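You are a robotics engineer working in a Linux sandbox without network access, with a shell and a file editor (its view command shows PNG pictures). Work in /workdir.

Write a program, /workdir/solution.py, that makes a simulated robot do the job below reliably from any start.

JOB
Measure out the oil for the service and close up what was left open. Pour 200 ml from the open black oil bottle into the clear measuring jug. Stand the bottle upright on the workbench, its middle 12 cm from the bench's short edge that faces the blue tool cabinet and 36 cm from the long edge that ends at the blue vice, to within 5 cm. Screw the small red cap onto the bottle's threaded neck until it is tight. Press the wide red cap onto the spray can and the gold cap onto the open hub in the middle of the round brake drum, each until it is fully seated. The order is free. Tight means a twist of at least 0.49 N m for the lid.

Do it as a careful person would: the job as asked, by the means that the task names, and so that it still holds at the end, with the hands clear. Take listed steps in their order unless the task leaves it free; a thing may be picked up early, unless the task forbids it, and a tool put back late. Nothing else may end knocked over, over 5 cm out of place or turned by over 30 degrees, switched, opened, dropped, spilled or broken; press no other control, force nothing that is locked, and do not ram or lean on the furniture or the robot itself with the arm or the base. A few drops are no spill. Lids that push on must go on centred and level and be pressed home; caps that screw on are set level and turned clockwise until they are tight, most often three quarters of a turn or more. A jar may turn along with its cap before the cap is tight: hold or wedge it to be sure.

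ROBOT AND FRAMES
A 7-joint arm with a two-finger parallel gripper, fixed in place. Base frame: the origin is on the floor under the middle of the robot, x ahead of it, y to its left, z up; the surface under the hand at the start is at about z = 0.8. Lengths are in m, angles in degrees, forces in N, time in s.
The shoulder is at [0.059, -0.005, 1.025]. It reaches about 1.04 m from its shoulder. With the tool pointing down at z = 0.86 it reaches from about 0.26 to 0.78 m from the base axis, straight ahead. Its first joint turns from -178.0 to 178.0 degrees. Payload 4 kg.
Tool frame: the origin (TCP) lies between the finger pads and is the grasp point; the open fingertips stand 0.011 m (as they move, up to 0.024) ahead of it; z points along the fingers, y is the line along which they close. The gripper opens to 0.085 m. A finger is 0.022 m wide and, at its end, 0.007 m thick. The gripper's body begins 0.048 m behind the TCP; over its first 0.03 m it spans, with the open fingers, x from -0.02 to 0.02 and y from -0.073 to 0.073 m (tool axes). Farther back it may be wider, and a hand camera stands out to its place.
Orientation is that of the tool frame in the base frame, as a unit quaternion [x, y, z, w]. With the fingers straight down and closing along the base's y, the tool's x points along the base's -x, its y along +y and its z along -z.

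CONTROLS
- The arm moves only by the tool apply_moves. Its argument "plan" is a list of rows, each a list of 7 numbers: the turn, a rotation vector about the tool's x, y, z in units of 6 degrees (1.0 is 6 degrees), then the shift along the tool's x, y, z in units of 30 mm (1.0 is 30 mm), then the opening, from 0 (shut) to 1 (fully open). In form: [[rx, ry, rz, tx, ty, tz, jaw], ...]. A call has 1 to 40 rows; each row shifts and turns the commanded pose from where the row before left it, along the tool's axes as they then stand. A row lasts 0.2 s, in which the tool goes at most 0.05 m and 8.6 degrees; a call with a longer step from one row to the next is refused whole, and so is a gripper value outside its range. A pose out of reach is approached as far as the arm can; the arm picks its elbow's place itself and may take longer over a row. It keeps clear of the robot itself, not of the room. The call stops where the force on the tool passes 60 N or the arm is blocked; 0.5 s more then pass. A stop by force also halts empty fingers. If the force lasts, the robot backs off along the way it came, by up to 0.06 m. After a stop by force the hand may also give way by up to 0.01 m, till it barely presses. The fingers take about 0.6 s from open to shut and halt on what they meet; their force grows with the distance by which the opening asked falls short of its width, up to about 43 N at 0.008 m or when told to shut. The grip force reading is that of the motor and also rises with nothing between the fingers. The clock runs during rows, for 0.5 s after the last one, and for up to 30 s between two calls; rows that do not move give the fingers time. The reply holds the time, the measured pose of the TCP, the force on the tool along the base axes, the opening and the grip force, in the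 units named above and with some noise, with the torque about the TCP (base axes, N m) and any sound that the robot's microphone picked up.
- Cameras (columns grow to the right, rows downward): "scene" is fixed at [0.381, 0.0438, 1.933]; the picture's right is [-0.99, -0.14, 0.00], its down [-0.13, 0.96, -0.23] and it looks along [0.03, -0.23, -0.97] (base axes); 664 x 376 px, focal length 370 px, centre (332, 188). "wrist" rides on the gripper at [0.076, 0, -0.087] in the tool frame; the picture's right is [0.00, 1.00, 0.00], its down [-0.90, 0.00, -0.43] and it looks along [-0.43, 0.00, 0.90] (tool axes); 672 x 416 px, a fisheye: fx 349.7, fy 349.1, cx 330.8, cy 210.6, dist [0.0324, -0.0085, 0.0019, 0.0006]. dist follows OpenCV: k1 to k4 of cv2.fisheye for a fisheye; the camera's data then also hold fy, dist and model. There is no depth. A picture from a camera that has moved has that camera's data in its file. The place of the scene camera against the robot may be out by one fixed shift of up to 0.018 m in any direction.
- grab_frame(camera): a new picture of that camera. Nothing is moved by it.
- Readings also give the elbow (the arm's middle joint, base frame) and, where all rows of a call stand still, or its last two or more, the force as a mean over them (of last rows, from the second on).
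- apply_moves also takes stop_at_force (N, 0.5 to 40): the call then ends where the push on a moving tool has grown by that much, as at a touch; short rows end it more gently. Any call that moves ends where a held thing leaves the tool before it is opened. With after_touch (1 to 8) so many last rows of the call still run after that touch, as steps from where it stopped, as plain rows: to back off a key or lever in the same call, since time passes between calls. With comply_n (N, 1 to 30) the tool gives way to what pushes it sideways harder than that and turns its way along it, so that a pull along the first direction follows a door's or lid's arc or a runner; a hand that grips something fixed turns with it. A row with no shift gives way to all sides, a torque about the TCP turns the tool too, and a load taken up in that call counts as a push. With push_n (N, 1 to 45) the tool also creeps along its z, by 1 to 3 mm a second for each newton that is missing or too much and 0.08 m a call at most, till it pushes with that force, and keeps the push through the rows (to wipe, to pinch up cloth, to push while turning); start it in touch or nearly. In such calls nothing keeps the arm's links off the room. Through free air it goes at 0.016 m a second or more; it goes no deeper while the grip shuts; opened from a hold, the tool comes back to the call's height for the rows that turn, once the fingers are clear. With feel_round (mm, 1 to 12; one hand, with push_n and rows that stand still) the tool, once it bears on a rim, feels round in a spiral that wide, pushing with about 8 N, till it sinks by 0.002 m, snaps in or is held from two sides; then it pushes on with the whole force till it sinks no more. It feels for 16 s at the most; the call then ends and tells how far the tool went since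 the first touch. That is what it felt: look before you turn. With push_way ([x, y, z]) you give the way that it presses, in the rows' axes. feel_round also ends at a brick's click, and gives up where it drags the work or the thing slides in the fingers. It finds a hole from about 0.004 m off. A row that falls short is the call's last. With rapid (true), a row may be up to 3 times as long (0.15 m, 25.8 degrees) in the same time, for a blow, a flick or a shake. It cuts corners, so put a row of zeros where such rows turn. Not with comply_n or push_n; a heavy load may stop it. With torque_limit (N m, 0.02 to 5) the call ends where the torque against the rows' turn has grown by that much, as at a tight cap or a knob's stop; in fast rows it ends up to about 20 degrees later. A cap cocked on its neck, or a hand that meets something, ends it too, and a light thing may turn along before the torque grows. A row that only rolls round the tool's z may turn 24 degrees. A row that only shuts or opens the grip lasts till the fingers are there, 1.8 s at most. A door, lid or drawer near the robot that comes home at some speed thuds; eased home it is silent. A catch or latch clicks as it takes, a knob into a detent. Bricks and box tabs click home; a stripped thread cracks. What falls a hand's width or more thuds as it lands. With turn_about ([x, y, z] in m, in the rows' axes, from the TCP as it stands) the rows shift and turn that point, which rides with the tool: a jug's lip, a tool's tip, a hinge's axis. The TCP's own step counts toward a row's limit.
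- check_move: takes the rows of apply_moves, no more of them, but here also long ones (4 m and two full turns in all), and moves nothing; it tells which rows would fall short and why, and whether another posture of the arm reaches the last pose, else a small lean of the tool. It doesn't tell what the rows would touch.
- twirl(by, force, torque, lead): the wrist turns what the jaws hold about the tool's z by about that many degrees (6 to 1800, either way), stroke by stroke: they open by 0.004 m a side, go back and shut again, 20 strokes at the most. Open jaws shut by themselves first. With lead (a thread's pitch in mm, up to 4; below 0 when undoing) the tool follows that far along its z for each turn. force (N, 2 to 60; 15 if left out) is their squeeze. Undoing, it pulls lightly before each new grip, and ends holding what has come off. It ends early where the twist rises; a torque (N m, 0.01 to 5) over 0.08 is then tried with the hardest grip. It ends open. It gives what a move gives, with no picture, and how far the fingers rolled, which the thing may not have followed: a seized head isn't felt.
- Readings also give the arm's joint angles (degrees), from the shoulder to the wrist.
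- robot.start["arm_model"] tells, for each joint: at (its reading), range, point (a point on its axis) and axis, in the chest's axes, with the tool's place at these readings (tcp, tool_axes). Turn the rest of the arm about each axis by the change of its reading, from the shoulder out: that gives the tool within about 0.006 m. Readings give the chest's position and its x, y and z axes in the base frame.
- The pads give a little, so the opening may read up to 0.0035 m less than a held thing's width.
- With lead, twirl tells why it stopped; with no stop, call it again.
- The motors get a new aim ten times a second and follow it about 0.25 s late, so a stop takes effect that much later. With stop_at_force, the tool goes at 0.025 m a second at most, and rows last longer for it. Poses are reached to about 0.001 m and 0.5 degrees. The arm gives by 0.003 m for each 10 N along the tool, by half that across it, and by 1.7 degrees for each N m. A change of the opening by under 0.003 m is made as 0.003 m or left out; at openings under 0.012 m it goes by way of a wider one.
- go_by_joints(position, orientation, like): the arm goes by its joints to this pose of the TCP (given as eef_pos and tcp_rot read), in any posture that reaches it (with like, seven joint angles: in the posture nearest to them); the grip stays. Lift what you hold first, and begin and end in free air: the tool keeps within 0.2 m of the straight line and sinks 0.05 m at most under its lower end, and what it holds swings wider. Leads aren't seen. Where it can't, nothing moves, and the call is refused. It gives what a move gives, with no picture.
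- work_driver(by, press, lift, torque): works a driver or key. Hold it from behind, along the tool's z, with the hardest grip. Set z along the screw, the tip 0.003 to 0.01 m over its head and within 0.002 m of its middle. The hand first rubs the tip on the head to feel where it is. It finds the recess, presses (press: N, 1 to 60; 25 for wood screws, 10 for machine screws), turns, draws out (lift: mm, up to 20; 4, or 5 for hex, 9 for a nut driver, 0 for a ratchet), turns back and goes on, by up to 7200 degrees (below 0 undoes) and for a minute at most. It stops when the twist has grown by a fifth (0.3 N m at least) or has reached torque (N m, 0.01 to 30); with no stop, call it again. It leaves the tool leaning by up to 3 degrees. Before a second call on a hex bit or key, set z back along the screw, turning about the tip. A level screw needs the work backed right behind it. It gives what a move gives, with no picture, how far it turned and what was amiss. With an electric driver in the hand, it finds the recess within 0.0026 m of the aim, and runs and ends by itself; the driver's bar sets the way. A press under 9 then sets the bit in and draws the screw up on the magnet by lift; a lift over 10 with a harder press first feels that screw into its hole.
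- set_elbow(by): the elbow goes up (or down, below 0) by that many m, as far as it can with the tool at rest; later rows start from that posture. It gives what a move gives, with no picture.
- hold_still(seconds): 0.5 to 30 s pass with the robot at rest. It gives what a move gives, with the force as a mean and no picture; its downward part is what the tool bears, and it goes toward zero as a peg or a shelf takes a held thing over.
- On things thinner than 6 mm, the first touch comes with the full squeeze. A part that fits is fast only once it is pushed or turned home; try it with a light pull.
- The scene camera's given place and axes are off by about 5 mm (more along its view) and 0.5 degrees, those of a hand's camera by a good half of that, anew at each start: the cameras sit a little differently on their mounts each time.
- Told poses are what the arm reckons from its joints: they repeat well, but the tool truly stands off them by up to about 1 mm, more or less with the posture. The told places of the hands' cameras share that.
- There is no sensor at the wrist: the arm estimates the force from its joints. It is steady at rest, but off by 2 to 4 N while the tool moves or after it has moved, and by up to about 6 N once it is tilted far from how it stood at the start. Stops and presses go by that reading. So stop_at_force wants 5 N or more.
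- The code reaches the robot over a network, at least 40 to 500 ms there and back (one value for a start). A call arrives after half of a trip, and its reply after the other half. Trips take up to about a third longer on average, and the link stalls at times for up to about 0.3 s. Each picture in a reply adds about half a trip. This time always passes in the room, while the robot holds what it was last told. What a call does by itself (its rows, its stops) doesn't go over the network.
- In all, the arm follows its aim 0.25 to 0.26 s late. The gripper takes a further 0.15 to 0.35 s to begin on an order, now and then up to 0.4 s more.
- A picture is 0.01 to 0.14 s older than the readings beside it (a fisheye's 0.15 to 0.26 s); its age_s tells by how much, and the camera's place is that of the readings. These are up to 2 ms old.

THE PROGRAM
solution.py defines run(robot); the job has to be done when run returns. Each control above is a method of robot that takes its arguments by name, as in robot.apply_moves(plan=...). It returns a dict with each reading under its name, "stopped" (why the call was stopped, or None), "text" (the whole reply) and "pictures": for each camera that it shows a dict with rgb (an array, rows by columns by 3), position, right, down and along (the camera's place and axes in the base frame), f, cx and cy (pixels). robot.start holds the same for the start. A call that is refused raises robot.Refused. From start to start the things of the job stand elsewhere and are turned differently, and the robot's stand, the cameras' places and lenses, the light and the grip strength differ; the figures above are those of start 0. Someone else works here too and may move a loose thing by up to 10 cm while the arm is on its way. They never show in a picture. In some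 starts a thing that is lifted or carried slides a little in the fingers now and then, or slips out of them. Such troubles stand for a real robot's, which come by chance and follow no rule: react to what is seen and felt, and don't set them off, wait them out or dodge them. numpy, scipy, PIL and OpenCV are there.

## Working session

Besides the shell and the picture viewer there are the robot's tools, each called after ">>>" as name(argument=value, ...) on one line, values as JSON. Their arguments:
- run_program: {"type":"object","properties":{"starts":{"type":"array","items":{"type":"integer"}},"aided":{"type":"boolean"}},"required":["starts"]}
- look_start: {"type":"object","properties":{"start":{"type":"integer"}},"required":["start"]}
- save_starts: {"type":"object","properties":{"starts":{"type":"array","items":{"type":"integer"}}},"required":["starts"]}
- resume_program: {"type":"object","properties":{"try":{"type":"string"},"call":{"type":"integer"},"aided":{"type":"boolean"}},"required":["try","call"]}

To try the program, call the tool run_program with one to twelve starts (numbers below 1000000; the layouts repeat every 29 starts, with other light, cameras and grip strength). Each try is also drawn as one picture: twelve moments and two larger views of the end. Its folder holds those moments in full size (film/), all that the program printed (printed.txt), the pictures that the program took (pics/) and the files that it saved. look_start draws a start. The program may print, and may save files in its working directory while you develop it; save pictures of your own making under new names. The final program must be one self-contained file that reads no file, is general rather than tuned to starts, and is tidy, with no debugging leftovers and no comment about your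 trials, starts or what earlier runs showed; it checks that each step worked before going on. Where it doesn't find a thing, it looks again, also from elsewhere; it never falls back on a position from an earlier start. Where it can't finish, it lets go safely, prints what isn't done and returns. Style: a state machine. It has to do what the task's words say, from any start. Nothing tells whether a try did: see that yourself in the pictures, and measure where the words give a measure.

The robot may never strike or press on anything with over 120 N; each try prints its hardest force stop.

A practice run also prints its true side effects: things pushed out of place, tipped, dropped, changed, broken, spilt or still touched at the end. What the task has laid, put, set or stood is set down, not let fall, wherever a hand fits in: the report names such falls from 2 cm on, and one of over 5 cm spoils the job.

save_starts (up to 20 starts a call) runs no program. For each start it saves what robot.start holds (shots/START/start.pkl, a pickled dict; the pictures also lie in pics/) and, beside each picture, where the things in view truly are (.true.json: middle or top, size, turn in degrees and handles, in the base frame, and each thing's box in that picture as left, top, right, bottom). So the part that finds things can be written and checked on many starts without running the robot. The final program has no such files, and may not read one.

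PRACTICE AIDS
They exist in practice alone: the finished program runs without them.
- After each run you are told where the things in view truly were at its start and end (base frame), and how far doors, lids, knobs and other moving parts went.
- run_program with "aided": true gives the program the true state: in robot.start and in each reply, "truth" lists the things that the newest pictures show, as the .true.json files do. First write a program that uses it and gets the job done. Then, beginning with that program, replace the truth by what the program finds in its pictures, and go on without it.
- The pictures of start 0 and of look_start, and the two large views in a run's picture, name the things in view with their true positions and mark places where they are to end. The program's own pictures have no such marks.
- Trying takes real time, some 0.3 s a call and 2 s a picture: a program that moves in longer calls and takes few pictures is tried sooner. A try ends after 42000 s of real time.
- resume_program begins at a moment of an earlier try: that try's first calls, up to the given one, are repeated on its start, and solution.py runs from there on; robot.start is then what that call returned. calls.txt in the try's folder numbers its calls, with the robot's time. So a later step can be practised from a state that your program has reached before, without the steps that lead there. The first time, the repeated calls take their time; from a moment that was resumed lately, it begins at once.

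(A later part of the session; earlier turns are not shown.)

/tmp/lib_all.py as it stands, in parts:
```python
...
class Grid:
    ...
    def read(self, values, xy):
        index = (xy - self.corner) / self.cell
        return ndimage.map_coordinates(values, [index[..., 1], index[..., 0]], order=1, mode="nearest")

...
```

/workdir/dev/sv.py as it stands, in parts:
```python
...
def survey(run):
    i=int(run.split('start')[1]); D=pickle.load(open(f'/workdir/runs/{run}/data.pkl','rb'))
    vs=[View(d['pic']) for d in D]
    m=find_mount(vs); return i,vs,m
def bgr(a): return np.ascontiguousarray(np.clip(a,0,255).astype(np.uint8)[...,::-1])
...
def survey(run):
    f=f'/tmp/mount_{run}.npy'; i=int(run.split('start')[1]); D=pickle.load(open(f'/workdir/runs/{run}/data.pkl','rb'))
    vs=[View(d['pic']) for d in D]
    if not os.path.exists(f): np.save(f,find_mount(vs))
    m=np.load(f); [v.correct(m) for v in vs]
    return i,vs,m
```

View /workdir/dev/v.png

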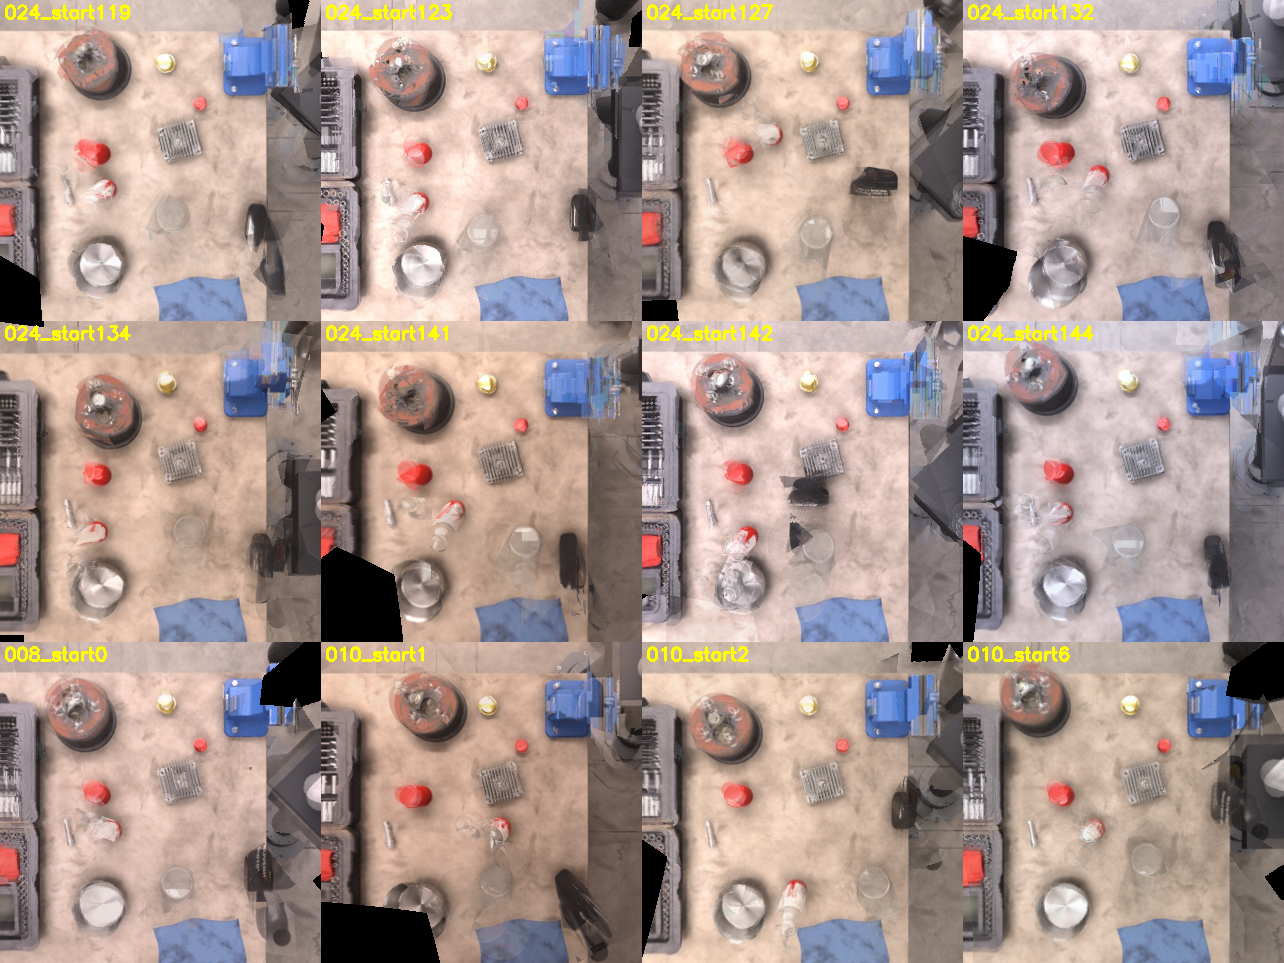

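```bash
cd /workdir && ls dev && wc -l dev/p*.py
```

```text
base0.py
build.sh
cam0.py
dry.py
dryall.py
exp1.py
exp10.py
exp11.py
exp12.py
exp13.py
exp2.py
exp3.py
exp4.py
exp5.py
exp6.py
exp7.py
exp8.py
exp9.py
kin0.py
layouts.json
lib.py
m_scene0.png
m_scene1.png
m_scene2.png
m_wrist0.png
m_wrist1.png
m_wrist2.png
mklay.py
mont.py
p1_geometry.py
p2_motion.py
p3_view.py
pk.py
sv.py
t1.py
t2.py
t3.py
t4.py
tr.py
v.png
v2.png
x_survey.py
x_t.py
x_truth.py
   64 dev/p1_geometry.py
  297 dev/p2_motion.py
  149 dev/p3_view.py
    7 dev/pk.py
  517 total
```

```bash
cd /workdir && cat dev/p1_geometry.py dev/p2_motion.py
```

```text
"""Service job at the workbench: measure out 200 ml of oil, stand the bottle at its place, fit three caps.

The job is a state machine (class Job). Below it lie a motion layer (Kinematics, Room, Arm) and a vision layer
(View, Eye and the find_* / fit_* functions). Lengths are in m, angles in degrees, joint angles in radians.
"""
import cv2
import numpy as np
from scipy import ndimage, optimize
from scipy.spatial.transform import Rotation

UP = np.array([0.0, 0.0, 1.0])
BENCH_Z = 0.8


class Trouble(Exception):
    """A step did not work out; the state machine decides how to go on."""


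# ---------------------------------------------------------------------------------------------------- geometry

def unit(v):
    v = np.asarray(v, float)
    return v / np.linalg.norm(v, axis=-1, keepdims=True)


def turn(axis, degrees):
    return Rotation.from_rotvec(unit(axis) * np.radians(degrees)).as_matrix()


def heading(azimuth):
    return np.array([np.cos(np.radians(azimuth)), np.sin(np.radians(azimuth)), 0.0])


def azimuth_of(v):
    return float(np.degrees(np.arctan2(v[1], v[0])))


def at(xy, height):
    """The point that lies this high over the bench."""
    return np.array([xy[0], xy[1], BENCH_Z + height])


def leaning(azimuth, lean):
    """Tool axes with the fingers leaning from straight down toward the azimuth, the camera on that side."""
    return turn(UP, azimuth) @ turn([0, 1, 0], -lean) @ np.diag([1.0, -1.0, -1.0])


def angle_between(a, b):
    return float(np.degrees(Rotation.from_matrix(a.T @ b).magnitude()))


def line(start, end, step=0.03, swing=6.0):
    """Evenly spaced poses from one pose (left out) to another."""
    (p0, r0), (p1, r1) = start, end
    spin = Rotation.from_matrix(r0.T @ r1).as_rotvec()
    n = max(1, int(np.ceil(max(np.linalg.norm(p1 - p0) / step, np.degrees(np.linalg.norm(spin)) / swing))))
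    return [(p0 + (p1 - p0) * k / n, r0 @ Rotation.from_rotvec(spin * k / n).as_matrix()) for k in range(1, n + 1)]


def circle(radius, count=72):
    a = np.linspace(0, 2 * np.pi, count, endpoint=False)
    return radius * np.stack([np.cos(a), np.sin(a), 0 * a], 1)


# ------------------------------------------------------------------------------------------------------ motion

def mirrored(balls):
    return [(x, s * y, z, r) for x, y, z, r in balls for s in ((1, -1) if y else (1,))]


# The hand as balls (x, y, z, radius) in the tool frame.
FINGER_BALLS = np.array(mirrored([(0, 0.046, 0.002, 0.011), (0, 0.048, -0.018, 0.013)]))
HAND_BALLS = np.array(mirrored([
    (0, 0.055, -0.045, 0.02), (0, 0.055, -0.075, 0.02), (0, 0.05, -0.1, 0.018), (0, 0.02, -0.078, 0.028),
    (0, 0, -0.115, 0.04), (0, 0, -0.15, 0.04), (0, 0, -0.19, 0.04), (0, 0, -0.23, 0.042), (0, 0, -0.27, 0.047),
    (0.083, 0, -0.104, 0.022), (0.062, 0.03, -0.156, 0.025), (0.062, 0, -0.156, 0.025),
    (-0.038, 0, -0.105, 0.022), (-0.038, 0, -0.125, 0.022)]))
NO_BALLS = np.zeros((0, 4))
# The post on the robot's stand, and the head that it carries.
POST_XY, POST_RADIUS = np.array([-0.04, 0.17]), 0.025
HEAD_AT, HEAD_RADIUS = np.array([-0.04, 0.17, 1.5]), 0.075


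class Kinematics:
    """Forward and inverse kinematics for whole batches of postures."""

    def __init__(self, start):
        model = start["arm_model"]
        axes, origin = np.array(start["chest axes"]).T, np.array(start["chest position"])
        self.rest = np.radians(model["at"])
        self.low, self.high = np.radians(model["range"]).T
        self.points = np.array(model["point"]) @ axes.T + origin
        self.axes = unit(np.array(model["axis"]) @ axes.T)
        self.tcp = axes @ np.array(model["tcp"]) + origin
        self.tool = Rotation.from_matrix(axes @ np.array(model["tool_axes"]).T).as_matrix()
        self.cross = np.array([np.cross(np.eye(3), a) for a in self.axes])

    def forward(self, q):
        """TCP, tool axes, joint points and joint axes of each posture."""
        change = np.atleast_2d(q) - self.rest
        rot, shift = np.tile(np.eye(3), (len(change), 1, 1)), np.zeros((len(change), 3))
        points, axes = np.empty((2, len(change), 7, 3))
        for i, k in enumerate(self.cross):
            points[:, i], axes[:, i] = rot @ self.points[i] + shift, rot @ self.axes[i]
            a = change[:, i, None, None]
            rot = rot @ (np.eye(3) + np.sin(a) * k + (1 - np.cos(a)) * (k @ k))
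            shift = points[:, i] - rot @ self.points[i]
        return rot @ self.tcp + shift, rot @ self.tool, points, axes

    def inverse(self, p, rot, q, rounds=40):
        """Postures that reach the poses with the elbow swung as in the seeds q, and whether each one does."""
        q = np.array(np.atleast_2d(q), float)
        swing = q[:, 2].copy()
        for k in range(rounds + 1):
            tcp, tool, points, axes = self.forward(q)
            spin = Rotation.from_matrix(rot @ tool.transpose(0, 2, 1)).as_rotvec()
            error = np.concatenate([p - tcp, 0.3 * spin], 1)
            if k == rounds:
                return q, np.linalg.norm(error, axis=1) < 0.001
            jac = np.concatenate([np.cross(axes, tcp[:, None] - points), 0.3 * axes], 2).transpose(0, 2, 1)
            damping = (1e-4 + 0.05 * (error ** 2).sum(1))[:, None, None] * np.eye(6)
            inverse = np.linalg.solve(jac @ jac.transpose(0, 2, 1) + damping, jac).transpose(0, 2, 1)
            step = (inverse @ error[..., None])[..., 0]
            if k < rounds - 4:
                ease = np.maximum(0, self.low + 0.3 - q) - np.maximum(0, q - self.high + 0.3)
                ease[:, 2] += 0.3 * (swing - q[:, 2])
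                step += ease - (inverse @ (jac @ ease[..., None]))[..., 0]
            step /= np.maximum(1, np.abs(step).max(1) / 0.4)[:, None]
            q = np.clip(q + step, self.low + 0.04, self.high - 0.04)

    def strain(self, q):
        """How awkward postures are: joints near their ends, the elbow swung out or behind the shoulder."""
        near = np.maximum(0, 0.35 - np.minimum(q - self.low, self.high - q))
        return 12 * (near ** 2).sum(-1) + 0.5 * q[..., 2] ** 2 + np.minimum(0, q[..., 1] + 0.3) ** 2

    def seeds(self, p):
        facing = np.arctan2(p[1], p[0] - self.points[0, 0])
        wrists = [(0, 0.9, 0, 0), (0, -0.7, 0, 0), (0, 0.9, 2, 0), (0, 0.9, -2, 0)]
        wrists += [(s * 1.5, b * 1.2, -s * b * 1.2, s * b * 0.6) for s in (1, -1) for b in (1, -1)]
        return np.array([[facing + aside + 0.7 * q3, 0.5, q3, 1.7, q5, q6, q7]
                         for q5, q6, q7, aside in wrists for q3 in (0, 0.7, -0.7)])


class Room:
    """What the arm has to keep clear of: upright things of known shape, and mapped clutter of known height."""

    def __init__(self):
        self.things = {}
        self.layers = []

    def put(self, name, *posts):
        """Each post is (end, other end, radius, height): a rounded upright slab on the bench."""
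        self.things[name] = posts

    def gap(self, centres, radii, skip=(), ground=BENCH_Z):
        """Least distance of the balls (last axis) from the bench and from what stands on it."""
        xy, z = centres[..., :2], centres[..., 2]
        walls = [(grid.read(distance, xy), height) for grid, distance, height in self.layers]
        for name, posts in self.things.items():
            for a, b, radius, height in posts if name not in skip else ():
                along = np.clip((xy - a) @ (b - a) / max((b - a) @ (b - a), 1e-9), 0, 1)
                walls.append((np.linalg.norm(xy - a - along[..., None] * (b - a), axis=-1) - radius, height))
        least = z - ground
        for aside, height in walls:
            above = z - BENCH_Z - height
            outside = np.hypot(np.maximum(aside, 0), np.maximum(above, 0))
            least = np.minimum(least, outside + np.minimum(np.maximum(aside, above), 0))
        return (least - radii).min(-1)


class Arm:
    """Plans and makes moves, and keeps the newest readings."""

    def __init__(self, robot, room):
        self.robot, self.room = robot, room
        self.kin = Kinematics(robot.start)
        self.reply = robot.start
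        self.aim = self.pose
        self.jaw = 1.0
        self.load = NO_BALLS
        self.random = np.random.default_rng(0)

    @property
    def p(self):
        return np.array(self.reply["eef_pos"])

    @property
    def rot(self):
        return Rotation.from_quat(self.reply["tcp_rot"]).as_matrix()

    @property
    def pose(self):
        return self.p, self.rot

    @property
    def q(self):
        return np.radians(self.reply["joint angles"])

    @property
    def width(self):
        return self.reply["gripper_width"]

    # Planning

    def clearance(self, q, skip=(), load=None):
        """Least distance of the arm, the hand and its load from the room and from the robot itself."""
        load = self.load if load is None else load
        tcp, tool, points, _ = self.kin.forward(q)

        def placed(balls):
            return tcp[:, None] + balls[:, :3] @ tool.transpose(0, 2, 1)

        share = np.linspace(0, 1, 7)[:, None]
        upper = points[:, 1, None] * (1 - share) + points[:, 3, None] * share
        lower = points[:, 3, None] * (1 - share) + points[:, 5, None] * share
        body = np.concatenate([placed(HAND_BALLS), upper[:, 2:], lower], 1)
        radii = np.concatenate([HAND_BALLS[:, 3], np.full(12, 0.06)])
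        front = np.concatenate([FINGER_BALLS, load])
        least = np.minimum(self.room.gap(body, radii, skip), self.room.gap(placed(front), front[:, 3], skip, 0.0))
        post = np.minimum(np.linalg.norm(body[..., :2] - POST_XY, axis=-1) - POST_RADIUS,
                          np.linalg.norm(body - HEAD_AT, axis=-1) - HEAD_RADIUS) - radii
        hand = np.concatenate([HAND_BALLS, front])
        trunk = np.concatenate([upper[:, :5], points[:, 1, None] - np.outer([0.08, 0.16, 0.24], UP)], 1)
        own = np.linalg.norm(placed(hand)[:, :, None] - trunk[:, None], axis=-1) - hand[:, 3, None] - 0.065
        behind = body[..., 0].min(1) + 0.25
        return np.min([least, post.min(1), own.min((1, 2)), behind], 0)

    def postures(self, poses):
        """All postures found for each pose: their joint angles and the index of their pose."""
        seeds = [self.kin.seeds(p) for p, _ in poses]
        index = np.repeat(np.arange(len(poses)), len(seeds[0]))
        places, axes = (np.array(part)[index] for part in zip(*poses))
        q, reached = self.kin.inverse(places, axes, np.concatenate(seeds))
        fresh = np.zeros(len(q), bool)
        fresh[np.unique(np.column_stack([index, np.round(q * 2)]), axis=0, return_index=True)[1]] = True
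        return q[reached & fresh], index[reached & fresh]

    def options(self, paths, skip=(), load=None, wanted=0.03, least=0.008):
        """Ways to follow equally long paths of poses, best first: (cost, index of the path, first posture)."""
        q, index = self.postures([path[0] for path in paths])
        first, strain, gap = q, np.zeros(len(q)), np.ones(len(q))
        for k in range(len(paths[0])):
            if not len(q):
                return []
            places, axes = (np.array(part) for part in zip(*(paths[i][k] for i in index)))
            after, reached = self.kin.inverse(places, axes, q, 10)
            gap = np.minimum(gap, self.clearance(after, skip, load))
            strain = np.maximum(strain, self.kin.strain(after))
            good = reached & (gap > least) & (np.abs(after - q).max(1) < 1.0)
            q, index, first, strain, gap = after[good], index[good], first[good], strain[good], gap[good]
        cost = strain + 2 * (np.maximum(0, wanted - gap) / wanted) ** 2 + 0.08 * np.abs(first - self.q).sum(1)
        return [(cost[i], index[i], first[i]) for i in np.argsort(cost)]

    def route(self, goal, upright=None):
        """Postures to pass on the way to a goal. An upright axis of the tool frame stays near the vertical."""
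        start = self.q
        share = np.linspace(0, 1, 25)[:, None, None]
        ends = self.clearance(np.array([start, goal])) - 0.003

        def passable(near, far, gap):
            q = (near * (1 - share) + far * share).reshape(-1, 7)
            tcp, tool = self.kin.forward(q)[:2]
            away = np.linalg.norm(tcp - self.kin.forward(near)[0], axis=1)
            good = self.clearance(q) > np.minimum(0.035, gap + 0.15 * away)
            if upright is not None:
                good &= (tool @ upright)[:, 2] > np.cos(np.radians(28))
            return good.reshape(len(share), -1).all(0)

        half = ((start + goal) / 2)[None]
        if passable(start, half, ends[0])[0] and passable(goal, half, ends[1])[0]:
            return [goal]
        for spread in (0.2, 0.35, 0.5, 0.7, 1.0):
            mix = self.random.uniform(0, 1, (300, 1))
            vias = start * mix + goal * (1 - mix) + self.random.normal(0, spread, (300, 7)) * [1, 1, 0.3, 1, 1, 1, 1]
            vias = np.clip(vias, self.kin.low + 0.15, self.kin.high - 0.15)
            vias = vias[self.clearance(vias) > 0.04]
            for end, gap in zip((start, goal), ends):
                vias = vias[passable(end, vias, gap)] if len(vias) else vias
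            if len(vias):
                length = np.linalg.norm(vias - start, axis=1) + np.linalg.norm(vias - goal, axis=1)
                return [vias[np.argmin(length + self.kin.strain(vias))], goal]
        return None

    def hops(self, start, end):
        """A straight way in joint space, cut into pieces along which the tool goes nearly straight."""
        tcp = self.kin.forward(np.linspace(start, end, 9))[0]
        if np.linalg.norm(tcp - np.linspace(tcp[0], tcp[-1], 9), axis=1).max() < 0.04:
            return [end]
        return self.hops(start, (start + end) / 2) + self.hops((start + end) / 2, end)

    # Moving

    def travel(self, goal, upright=None):
        """Goes to a posture by the joints. Tells whether it got there."""
        way = self.route(goal, upright)
        if way is None:
            return False
        for a, b in zip([self.q] + way, way):
            for q in self.hops(a, b):
                tcp, tool = self.kin.forward(q)[:2]
                try:
                    self.reply = self.robot.go_by_joints(position=tcp[0].tolist(), like=np.degrees(q).tolist(),
                                                         orientation=Rotation.from_matrix(tool[0]).as_quat().tolist())
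                except self.robot.Refused:
                    return False
                self.aim = self.pose if self.reply["stopped"] else (tcp[0], tool[0])
                if self.reply["stopped"]:
                    raise Trouble("the arm was stopped on its way: " + self.reply["stopped"])
        return True

    def reach(self, paths, costs=None, upright=None, **limits):
        """Goes to the beginning of the best of several paths and tells which one that is."""
        options = self.options(paths, **limits)
        if costs is not None:
            options.sort(key=lambda option: option[0] + costs[option[1]])
        for _, index, q in options[:8]:
            if self.travel(q, upright):
                return index
        raise Trouble("no way found for the arm")

    def rows(self, poses):
        rows = []
        for (p0, r0), (p1, r1) in zip([self.aim] + poses, poses):
            spin = Rotation.from_matrix(r0.T @ r1).as_rotvec(degrees=True)
            rows.append([*(spin / 6).tolist(), *(r0.T @ (p1 - p0) / 0.03).tolist(), self.jaw])
        return rows

    def can_follow(self, poses):
        return "would fall short" not in self.robot.check_move(plan=self.rows(poses))["text"]

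    def follow(self, poses, **options):
        for k in range(0, len(poses), 40):
            part = poses[k:k + 40]
            self.reply = self.robot.apply_moves(plan=self.rows(part), **options)
            self.aim = part[-1]
            if self.reply["stopped"] or np.linalg.norm(self.p - self.aim[0]) > 0.02 or angle_between(self.rot, self.aim[1]) > 5:
                self.aim = self.pose
                return False
        return True

    def move(self, p, rot=None, step=0.03, swing=6.0, **options):
        """A straight move of the tool. Tells whether it got there."""
        return self.follow(line(self.aim, (p, self.aim[1] if rot is None else rot), step, swing), **options)

    def glide(self, p, rot=None, step=0.03, swing=6.0):
        if not self.move(p, rot, step, swing):
            raise Trouble("a move fell short: %s" % (self.reply["stopped"] or "out of reach"))

    def stand(self, rows=1, **options):
        self.reply = self.robot.apply_moves(plan=[[0, 0, 0, 0, 0, 0, self.jaw]] * rows, **options)

    def grip(self, width):
        self.jaw = float(np.clip(width / 0.085, 0, 1))
        self.stand()

    def wait(self, seconds=0.5):
        """Rests, and gives the mean force on the tool."""
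        self.reply = self.robot.hold_still(seconds=seconds)
        return np.array(self.reply["mean force"])
```

```bash
cd /workdir && cat dev/p3_view.py dev/x_survey.py dev/sv.py dev/lib.py dev/x_truth.py dev/build.sh dev/dry.py dev/dryall.py
```

```text
# ------------------------------------------------------------------------------------------------------ vision

CAMERA_AT = np.array([0.0761, 0.0, -0.0865])
CAMERA_SLANT = 25.5
CAMERA_AXES = np.array([[0.0, 1, 0], [-1, 0, 0], [0, 0, 1]]) @ turn([0, 1, 0], CAMERA_SLANT)


def camera_pose(place, azimuth, lean):
    """The tool's pose that puts the hand's camera at a place, looking down and by lean toward the azimuth."""
    rot = leaning(azimuth, lean + CAMERA_SLANT)
    return place - rot @ CAMERA_AT, rot


def fingertip(width):
    """How far the fingertips stand ahead of the TCP at this opening."""
    return 0.0247 - 0.057 * (1 - np.sqrt(1 - ((width / 2 - 0.0053) / 0.057) ** 2))


def sample(image, uv):
    """The picture's values at these pixels (an array of any shape by 2)."""
    flat = np.nan_to_num(uv).astype(np.float32).reshape(-1, uv.shape[-2], 2)
    values = cv2.remap(image, flat, None, cv2.INTER_LINEAR, borderMode=cv2.BORDER_CONSTANT)
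    return values.reshape(uv.shape[:-1] + image.shape[2:])


def ramp(value, low, high):
    return np.clip((value - low) / (high - low), 0, 1)


class Grid:
    """A square map of the bench's plane: rows follow y, columns follow x."""

    def __init__(self, centre, half, cell):
        count = int(round(half / cell))
        self.cell, self.size = cell, 2 * count + 1
        self.corner = np.asarray(centre[:2], float) - count * cell

    def points(self, height):
        y, x = np.mgrid[:self.size, :self.size] * self.cell
        return np.stack([x + self.corner[0], y + self.corner[1], np.full(x.shape, BENCH_Z + height)], -1)

    def read(self, values, xy):
        index = (xy - self.corner) / self.cell
        return ndimage.map_coordinates(values, [index[..., 1], index[..., 0]], order=1, mode="nearest")

    def peak(self, values):
        row, column = np.unravel_index(np.argmax(values), values.shape)
        return self.corner + self.cell * np.array([column, row]), float(values[row, column])


class Lens:
    """The hand camera's fisheye model, in the camera's axes."""

    def __init__(self, picture):
        self.focal = np.array([picture["f"], picture["fy"]])
        self.centre = np.array([picture["cx"], picture["cy"]])
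        self.bend = np.array([*picture["dist"][::-1], 1.0])
        self.shape = picture["rgb"].shape[:2]

    def pixel(self, points):
        off = np.hypot(points[..., 0], points[..., 1]) + 1e-12
        angle = np.arctan2(off, points[..., 2])
        return points[..., :2] * (angle * np.polyval(self.bend, angle ** 2) / off)[..., None] * self.focal + self.centre

    def ray(self, pixels):
        flat = (np.asarray(pixels, float) - self.centre) / self.focal
        angle = bent = np.linalg.norm(flat, axis=-1, keepdims=True) + 1e-12
        for _ in range(6):
            angle = bent / np.polyval(self.bend, angle ** 2)
        return np.concatenate([flat * np.sin(angle) / bent, np.cos(angle)], -1)


def hand_mask(shape):
    """Where a picture is free of the open fingers."""
    mask = np.ones(shape, np.float32)
    left = np.array([[0, 416], [0, 375], [40, 325], [120, 322], [180, 250], [222, 250], [226, 312], [198, 392],
                     [255, 392], [336, 398], [336, 416]])
    cv2.fillPoly(mask, [left, np.column_stack([664 - left[:, 0], left[:, 1]])], 0)
    mask[-40:, -12:] = 0
    return mask


class View:
    """A picture of the hand's camera, with the camera's pose corrected by the mount's error."""

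    def __init__(self, picture, mount=np.zeros(6)):
        self.lens = Lens(picture)
        self.rgb = picture["rgb"].astype(np.float32)
        self.free = hand_mask(self.lens.shape)
        self.told = np.array(picture["position"]), np.array([picture["right"], picture["down"], picture["along"]])
        self.correct(mount)

    def correct(self, mount):
        place, axes = self.told
        self.place = place + mount[:3] @ axes
        self.axes = Rotation.from_rotvec(mount[3:]).as_matrix() @ Rotation.from_matrix(axes).as_matrix()

    def pixel(self, points):
        return self.lens.pixel((points - self.place) @ self.axes.T)

    def ray(self, pixels):
        return self.lens.ray(pixels) @ self.axes

    def ground(self, pixels, height=0.0):
        rays = self.ray(pixels)
        return self.place + rays * (BENCH_Z + height - self.place[2]) / np.minimum(rays[..., 2:], -1e-3)


def find_mount(views):
    """The error of the camera's mount (shift, turn), from features that several views have in common."""
    sift = cv2.SIFT_create(1200, contrastThreshold=0.008, enable_precise_upscale=True)
    features = []
    for view in views:
        points, codes = sift.detectAndCompute(view.rgb.mean(2).astype(np.uint8), view.free.astype(np.uint8))
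        features.append((view.lens.ray([point.pt for point in points]), codes))
    matches = []
    for i, j in zip(*np.triu_indices(len(views), 1)):
        if np.linalg.norm(views[i].place - views[j].place) > 0.04:
            for best, second in cv2.BFMatcher().knnMatch(features[i][1], features[j][1], k=2):
                if best.distance < 0.8 * second.distance:
                    matches.append((i, j, *features[i][0][best.queryIdx], *features[j][0][best.trainIdx]))
    matches = np.array(matches)

    def misses(mount):
        """By what angle the two rays of each match miss each other, and the height at which they pass."""
        for view in views:
            view.correct(mount)
        places, axes = np.array([view.place for view in views]), np.array([view.axes for view in views])
        i, j = matches[:, :2].astype(int).T
        a, b = np.einsum("nk,nkl->nl", matches[:, 2:5], axes[i]), np.einsum("nk,nkl->nl", matches[:, 5:], axes[j])
        base, normal = places[j] - places[i], np.cross(a, b)
        depth = (np.cross(base, b) * normal).sum(1) / (normal ** 2).sum(1)
        miss = (base * unit(normal)).sum(1) / np.abs(depth)
        return miss, (places[i, 2] + depth * a[:, 2] - BENCH_Z) * np.linalg.norm(normal, axis=1) / np.abs(depth)

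    matches = matches[np.abs(misses(np.zeros(6))[0]) < 0.025]
    spread = np.array([0.003] * 3 + [0.005] * 3)
    mount = np.zeros(6)
    for tolerance, flat in ((0.004, 0), (0.0015, 0.012), (0.001, 0.005), (0.001, 0.003)):
        on_bench = np.abs(misses(mount)[1]) < flat

        def errors(x):
            miss, height = misses(x * spread)
            return np.concatenate([miss / tolerance, height[on_bench] / tolerance, x])

        mount = optimize.least_squares(errors, mount / spread, loss="cauchy").x * spread
    DBG.update(miss=misses(mount)[0], h=misses(mount)[1], on=on_bench)
    return mount
DBG={}
def run(robot):
    room=Room(); arm=Arm(robot,room); out=[]; picks=[]
    sc=robot.start['pictures']['scene']; aim=sc['position']+sc['along']*(BENCH_Z-sc['position'][2])/sc['along'][2]
    a0=azimuth_of(aim)
    room.put('all',(aim[:2],aim[:2],2.0,0.225))
    for r,da,h,lean in ((0.43,-22,0.55,-18),(0.43,22,0.55,-18),(0.53,24,0.52,-3),(0.66,15,0.5,4),(0.66,-15,0.5,4),(0.53,-24,0.52,-3)):
        alt=[(dr,dh,dd,roll) for dr in (0,0.06) for dh in (0,-0.07) for dd in (0,0.5) for roll in (0,25,-25)]
        poses=[camera_pose(at((r+dr)*heading(a0+da*(1-dd)),h+dh),a0+da*(1-dd)+roll,lean-dr*90) for dr,dh,dd,roll in alt]
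        i=arm.reach([[p] for p in poses],costs=[8*dr-8*dh+2*dd+abs(roll)/50 for dr,dh,dd,roll in alt]); picks.append(int(i))
        arm.wait(0.5); out.append({'pic':robot.grab_frame(camera='wrist')['pictures']['wrist'],'p':arm.p,'R':arm.rot})
    out.append({'pic':robot.start['pictures']['wrist']})
    pickle.dump(out,open('data.pkl','wb'))
    print(round(a0),picks)
from lib import *
from mont import mont
import os
loadlib(globals(),['x_truth.py'])
def survey(run):
    i=int(run.split('start')[1]); D=pickle.load(open(f'/workdir/runs/{run}/data.pkl','rb'))
    vs=[View(d['pic']) for d in D]
    m=find_mount(vs); return i,vs,m
def bgr(a): return np.ascontiguousarray(np.clip(a,0,255).astype(np.uint8)[...,::-1])
RUNS=['008_start0']+['010_start%d'%k for k in (1,2,6,8,15,17,21,23)]+['024_start%d'%k for k in (119,123,127,132,134,141,142,144)]
_old=survey
def survey(run):
    f=f'/tmp/mount_{run}.npy'; i=int(run.split('start')[1]); D=pickle.load(open(f'/workdir/runs/{run}/data.pkl','rb'))
    vs=[View(d['pic']) for d in D]
    if not os.path.exists(f): np.save(f,find_mount(vs))
    m=np.load(f); [v.correct(m) for v in vs]
    return i,vs,m
import glob,pickle,json,sys,time
def loadlib(g,extra=()):
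    src=''.join(open(f).read() for f in sorted(glob.glob('/workdir/dev/p[0-9]_*.py'))+list(extra))
    open('/tmp/lib_all.py','w').write(src)
    exec(compile(src,'/tmp/lib_all.py','exec'),g)
class Still:
    class Refused(Exception): pass
    def __init__(s,i): s.start=pickle.load(open(f'/workdir/shots/{i}/start.pkl','rb'))
import numpy as np
from scipy.spatial.transform import Rotation as _R
class Dry(Still):
    """kinematics-only stand-in"""
    def __init__(s,i,K):
        super().__init__(i); s.kin=K(s.start); s.q=np.radians(s.start['joint angles']); s.w=0.085; s.t=0; s.log=[]; s.sync()
    def sync(s):
        p,R=s.kin.forward(s.q)[:2]; s.p,s.R=p[0],R[0]
    def rep(s,stopped=None):
        s.log.append(s.q.copy())
        return {'time':s.t,'eef_pos':s.p.tolist(),'tcp_rot':_R.from_matrix(s.R).as_quat().tolist(),'joint angles':np.degrees(s.q).tolist(),'gripper_width':s.w,'grasp_force':0,'stopped':stopped,'text':'','force':[0,0,0],'mean force':[0,0,0],'torque':[0,0,0],'pictures':{}}
    def go_by_joints(s,position,orientation,like): s.q=np.radians(like); s.sync(); s.t+=3; return s.rep()
    def hold_still(s,seconds): s.t+=seconds; return s.rep()
    def grab_frame(s,camera): r=s.rep(); r['pictures']=s.start['pictures']; return r
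    def _go(s,plan):
        q,p,R=s.q,s.p,s.R
        for r in plan:
            p=p+R@np.array(r[3:6])*0.03; R=R@_R.from_rotvec(np.array(r[:3])*6,degrees=True).as_matrix()
            q2,ok=s.kin.inverse(p,R,q,10)
            if not ok[0]: return q,False
            q=q2[0]
        return q,True
    def check_move(s,plan): return {'text':'every row is in reach' if s._go(plan)[1] else 'would fall short'}
    def apply_moves(s,plan,**k):
        s.q,ok=s._go(plan); s.sync(); s.w=plan[-1][6]*0.085; s.t+=0.2*len(plan)+0.5; return s.rep()

import json, os, pickle, time
def layout(i=None):
    if i is None: i=int(os.getcwd().split('start')[-1].split('_')[0].split('/')[0])
    L=json.load(open('/workdir/dev/layouts.json'))[str(i%29)]
    if 'bench' in L: o=np.array(L['bench']['top'][:2]); yaw=L['bench']['yaw']
    else:
        yaw=L['small']['yaw']; o=np.array(L['small']['centre'][:2])-(turn(UP,yaw)@[0.12,0.32,0])[:2]
    B=lambda x,y:o+(turn(UP,yaw)@[x,y,0])[:2]
    T={k:np.array(L[n]['centre'][:2]) if n in L else B(*c) for k,n,c in (('small','small',(.12,.32)),('gold','grease cap',(.02,.44)),('wide','wide',(-.18,.17)),('head','head',(.06,.21)),('can','can',0),('drum','drum',0),('bottle','bottle',0),('jugbox','jug',0))}
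    T.update(goal=B(.2,.18),vice=B(.31,.43),corner=B(.32,.54),yaw=yaw,bottle_yaw=L['bottle']['yaw'],drum_yaw=L['drum']['yaw'],jug_yaw=L['jug']['yaw'],B=B)
    T['jug']=T['jugbox']-0.013*heading(T['jug_yaw'])[:2]
    return T
def true_room(T):
    room=Room(); u=heading(T['bottle_yaw'])[:2]*0.03
    room.put('bottle',(T['bottle']-u,T['bottle']+u,0.03,0.223))
    for n,r,h in (('jug',0.09,0.145),('can',0.033,0.161),('drum',0.094,0.068),('head',0.07,0.076),('vice',0.12,0.15),('small',0.02,0.022),('gold',0.028,0.03),('wide',0.033,0.046)):
        room.put(n,(T[n],T[n],r,h))
    return room
def snap(robot,arm,tag,show=()):
    arm.wait(0.5); r=robot.grab_frame(camera='wrist')
    pickle.dump({'tag':tag,'pic':r['pictures']['wrist'],'p':arm.p,'R':arm.rot,'truth':r.get('truth'),'w':arm.width},open(tag+'.pkl','wb'))
    for t in r.get('truth') or []:
        if any(s in t['name'] for s in show): print('   ',tag,t['name'],t.get('centre'),t.get('size'),'yaw',t.get('yaw'),'tilt',t.get('tilt'),t.get('foot_top_z'))
    return r
def tell(arm,tag):
    r=arm.reply; extra=[l for l in r['text'].split('\n') if l.split(':')[0].strip() not in ('time','eef_pos','tcp_rot','force','torque','gripper_width','grasp_force','joint angles','elbow','chest position','chest axes','mean force')]
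    print(tag,'t%.1f'%r['time'],r['eef_pos'],'F',r.get('mean force',r['force']),'T',r['torque'],'w',r['gripper_width'],r['grasp_force'],r['stopped'],' | '.join(extra)[:400])
#!/bin/bash
# usage: build.sh [extra files]  -> /workdir/solution.py
cd /workdir/dev && cat p[0-9]_*.py "$@" > ../solution.py && python3 -m py_compile ../solution.py
from lib import *
import os
loadlib(globals(),['x_truth.py',sys.argv[1]])
i=int(sys.argv[2]); _l=layout; layout=lambda k=None:_l(i)
os.chdir('/tmp'); run(Dry(i,Kinematics))
from lib import *
import os
loadlib(globals(),['x_truth.py',sys.argv[1]])
_l=layout; os.chdir('/tmp')
for i in (map(int,sys.argv[2:]) if sys.argv[2:] else range(29)):
    layout=lambda k=None:_l(i); T=layout(); print(i,[round(azimuth_of(T[n])) for n in ('bottle','jug','drum','vice')],end=' '); t=time.time()
    try: run(Dry(i,Kinematics))
    except Trouble as e: print('TROUBLE',e)
```

```bash
cd /workdir/dev && cat mont.py pk.py && cat > t5.py <<'E'
exec(open('sv.py').read())
i,vs,m=survey(sys.argv[1])
ims=[bgr(v.rgb) for v in vs[:6]]
cv2.imwrite('v.png',np.vstack([np.hstack(ims[k:k+2]) for k in (0,2,4)]))
E
python3 t5.py 024_start123
```

```text
import cv2, numpy as np, sys
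def mont(files, cols, out, scale=1.0, labels=None):
    ims=[]
    for i,f in enumerate(files):
        im=cv2.imread(f) if isinstance(f,str) else f.copy()
        if scale!=1: im=cv2.resize(im,None,fx=scale,fy=scale,interpolation=cv2.INTER_AREA if scale<1 else cv2.INTER_CUBIC)
        if labels: cv2.putText(im,str(labels[i]),(4,18),0,0.6,(0,255,255),2)
        ims.append(im)
    h=max(i.shape[0] for i in ims); w=max(i.shape[1] for i in ims)
    rows=(len(ims)+cols-1)//cols
    M=np.zeros((rows*h,cols*w,3),np.uint8)
    for i,im in enumerate(ims):
        M[(i//cols)*h:(i//cols)*h+im.shape[0],(i%cols)*w:(i%cols)*w+im.shape[1]]=im
    cv2.imwrite(out,M)
if __name__=='__main__':
    for k in range(0,30,10):
        r=range(k,k+10) 
    for k,r in enumerate([range(0,12),range(12,24),range(24,36)]):
        mont([f'shots/{i}/pics/000_scene.png' for i in r],3,f'dev/m_scene{k}.png',labels=list(r))
        mont([f'shots/{i}/pics/000_wrist.png' for i in r],3,f'dev/m_wrist{k}.png',labels=list(r))
import pickle,cv2,numpy as np,sys
from mont import mont
def ld(run,n): return pickle.load(open(f'/workdir/runs/{run}/{n}.pkl','rb'))
def im(run,n): return np.ascontiguousarray(ld(run,n)['pic']['rgb'][...,::-1])
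if __name__=='__main__':
    run=sys.argv[1]; cols=int(sys.argv[2]); ns=sys.argv[3:]
    mont([im(run,n) for n in ns],cols,'/workdir/dev/v.png',labels=ns)
```

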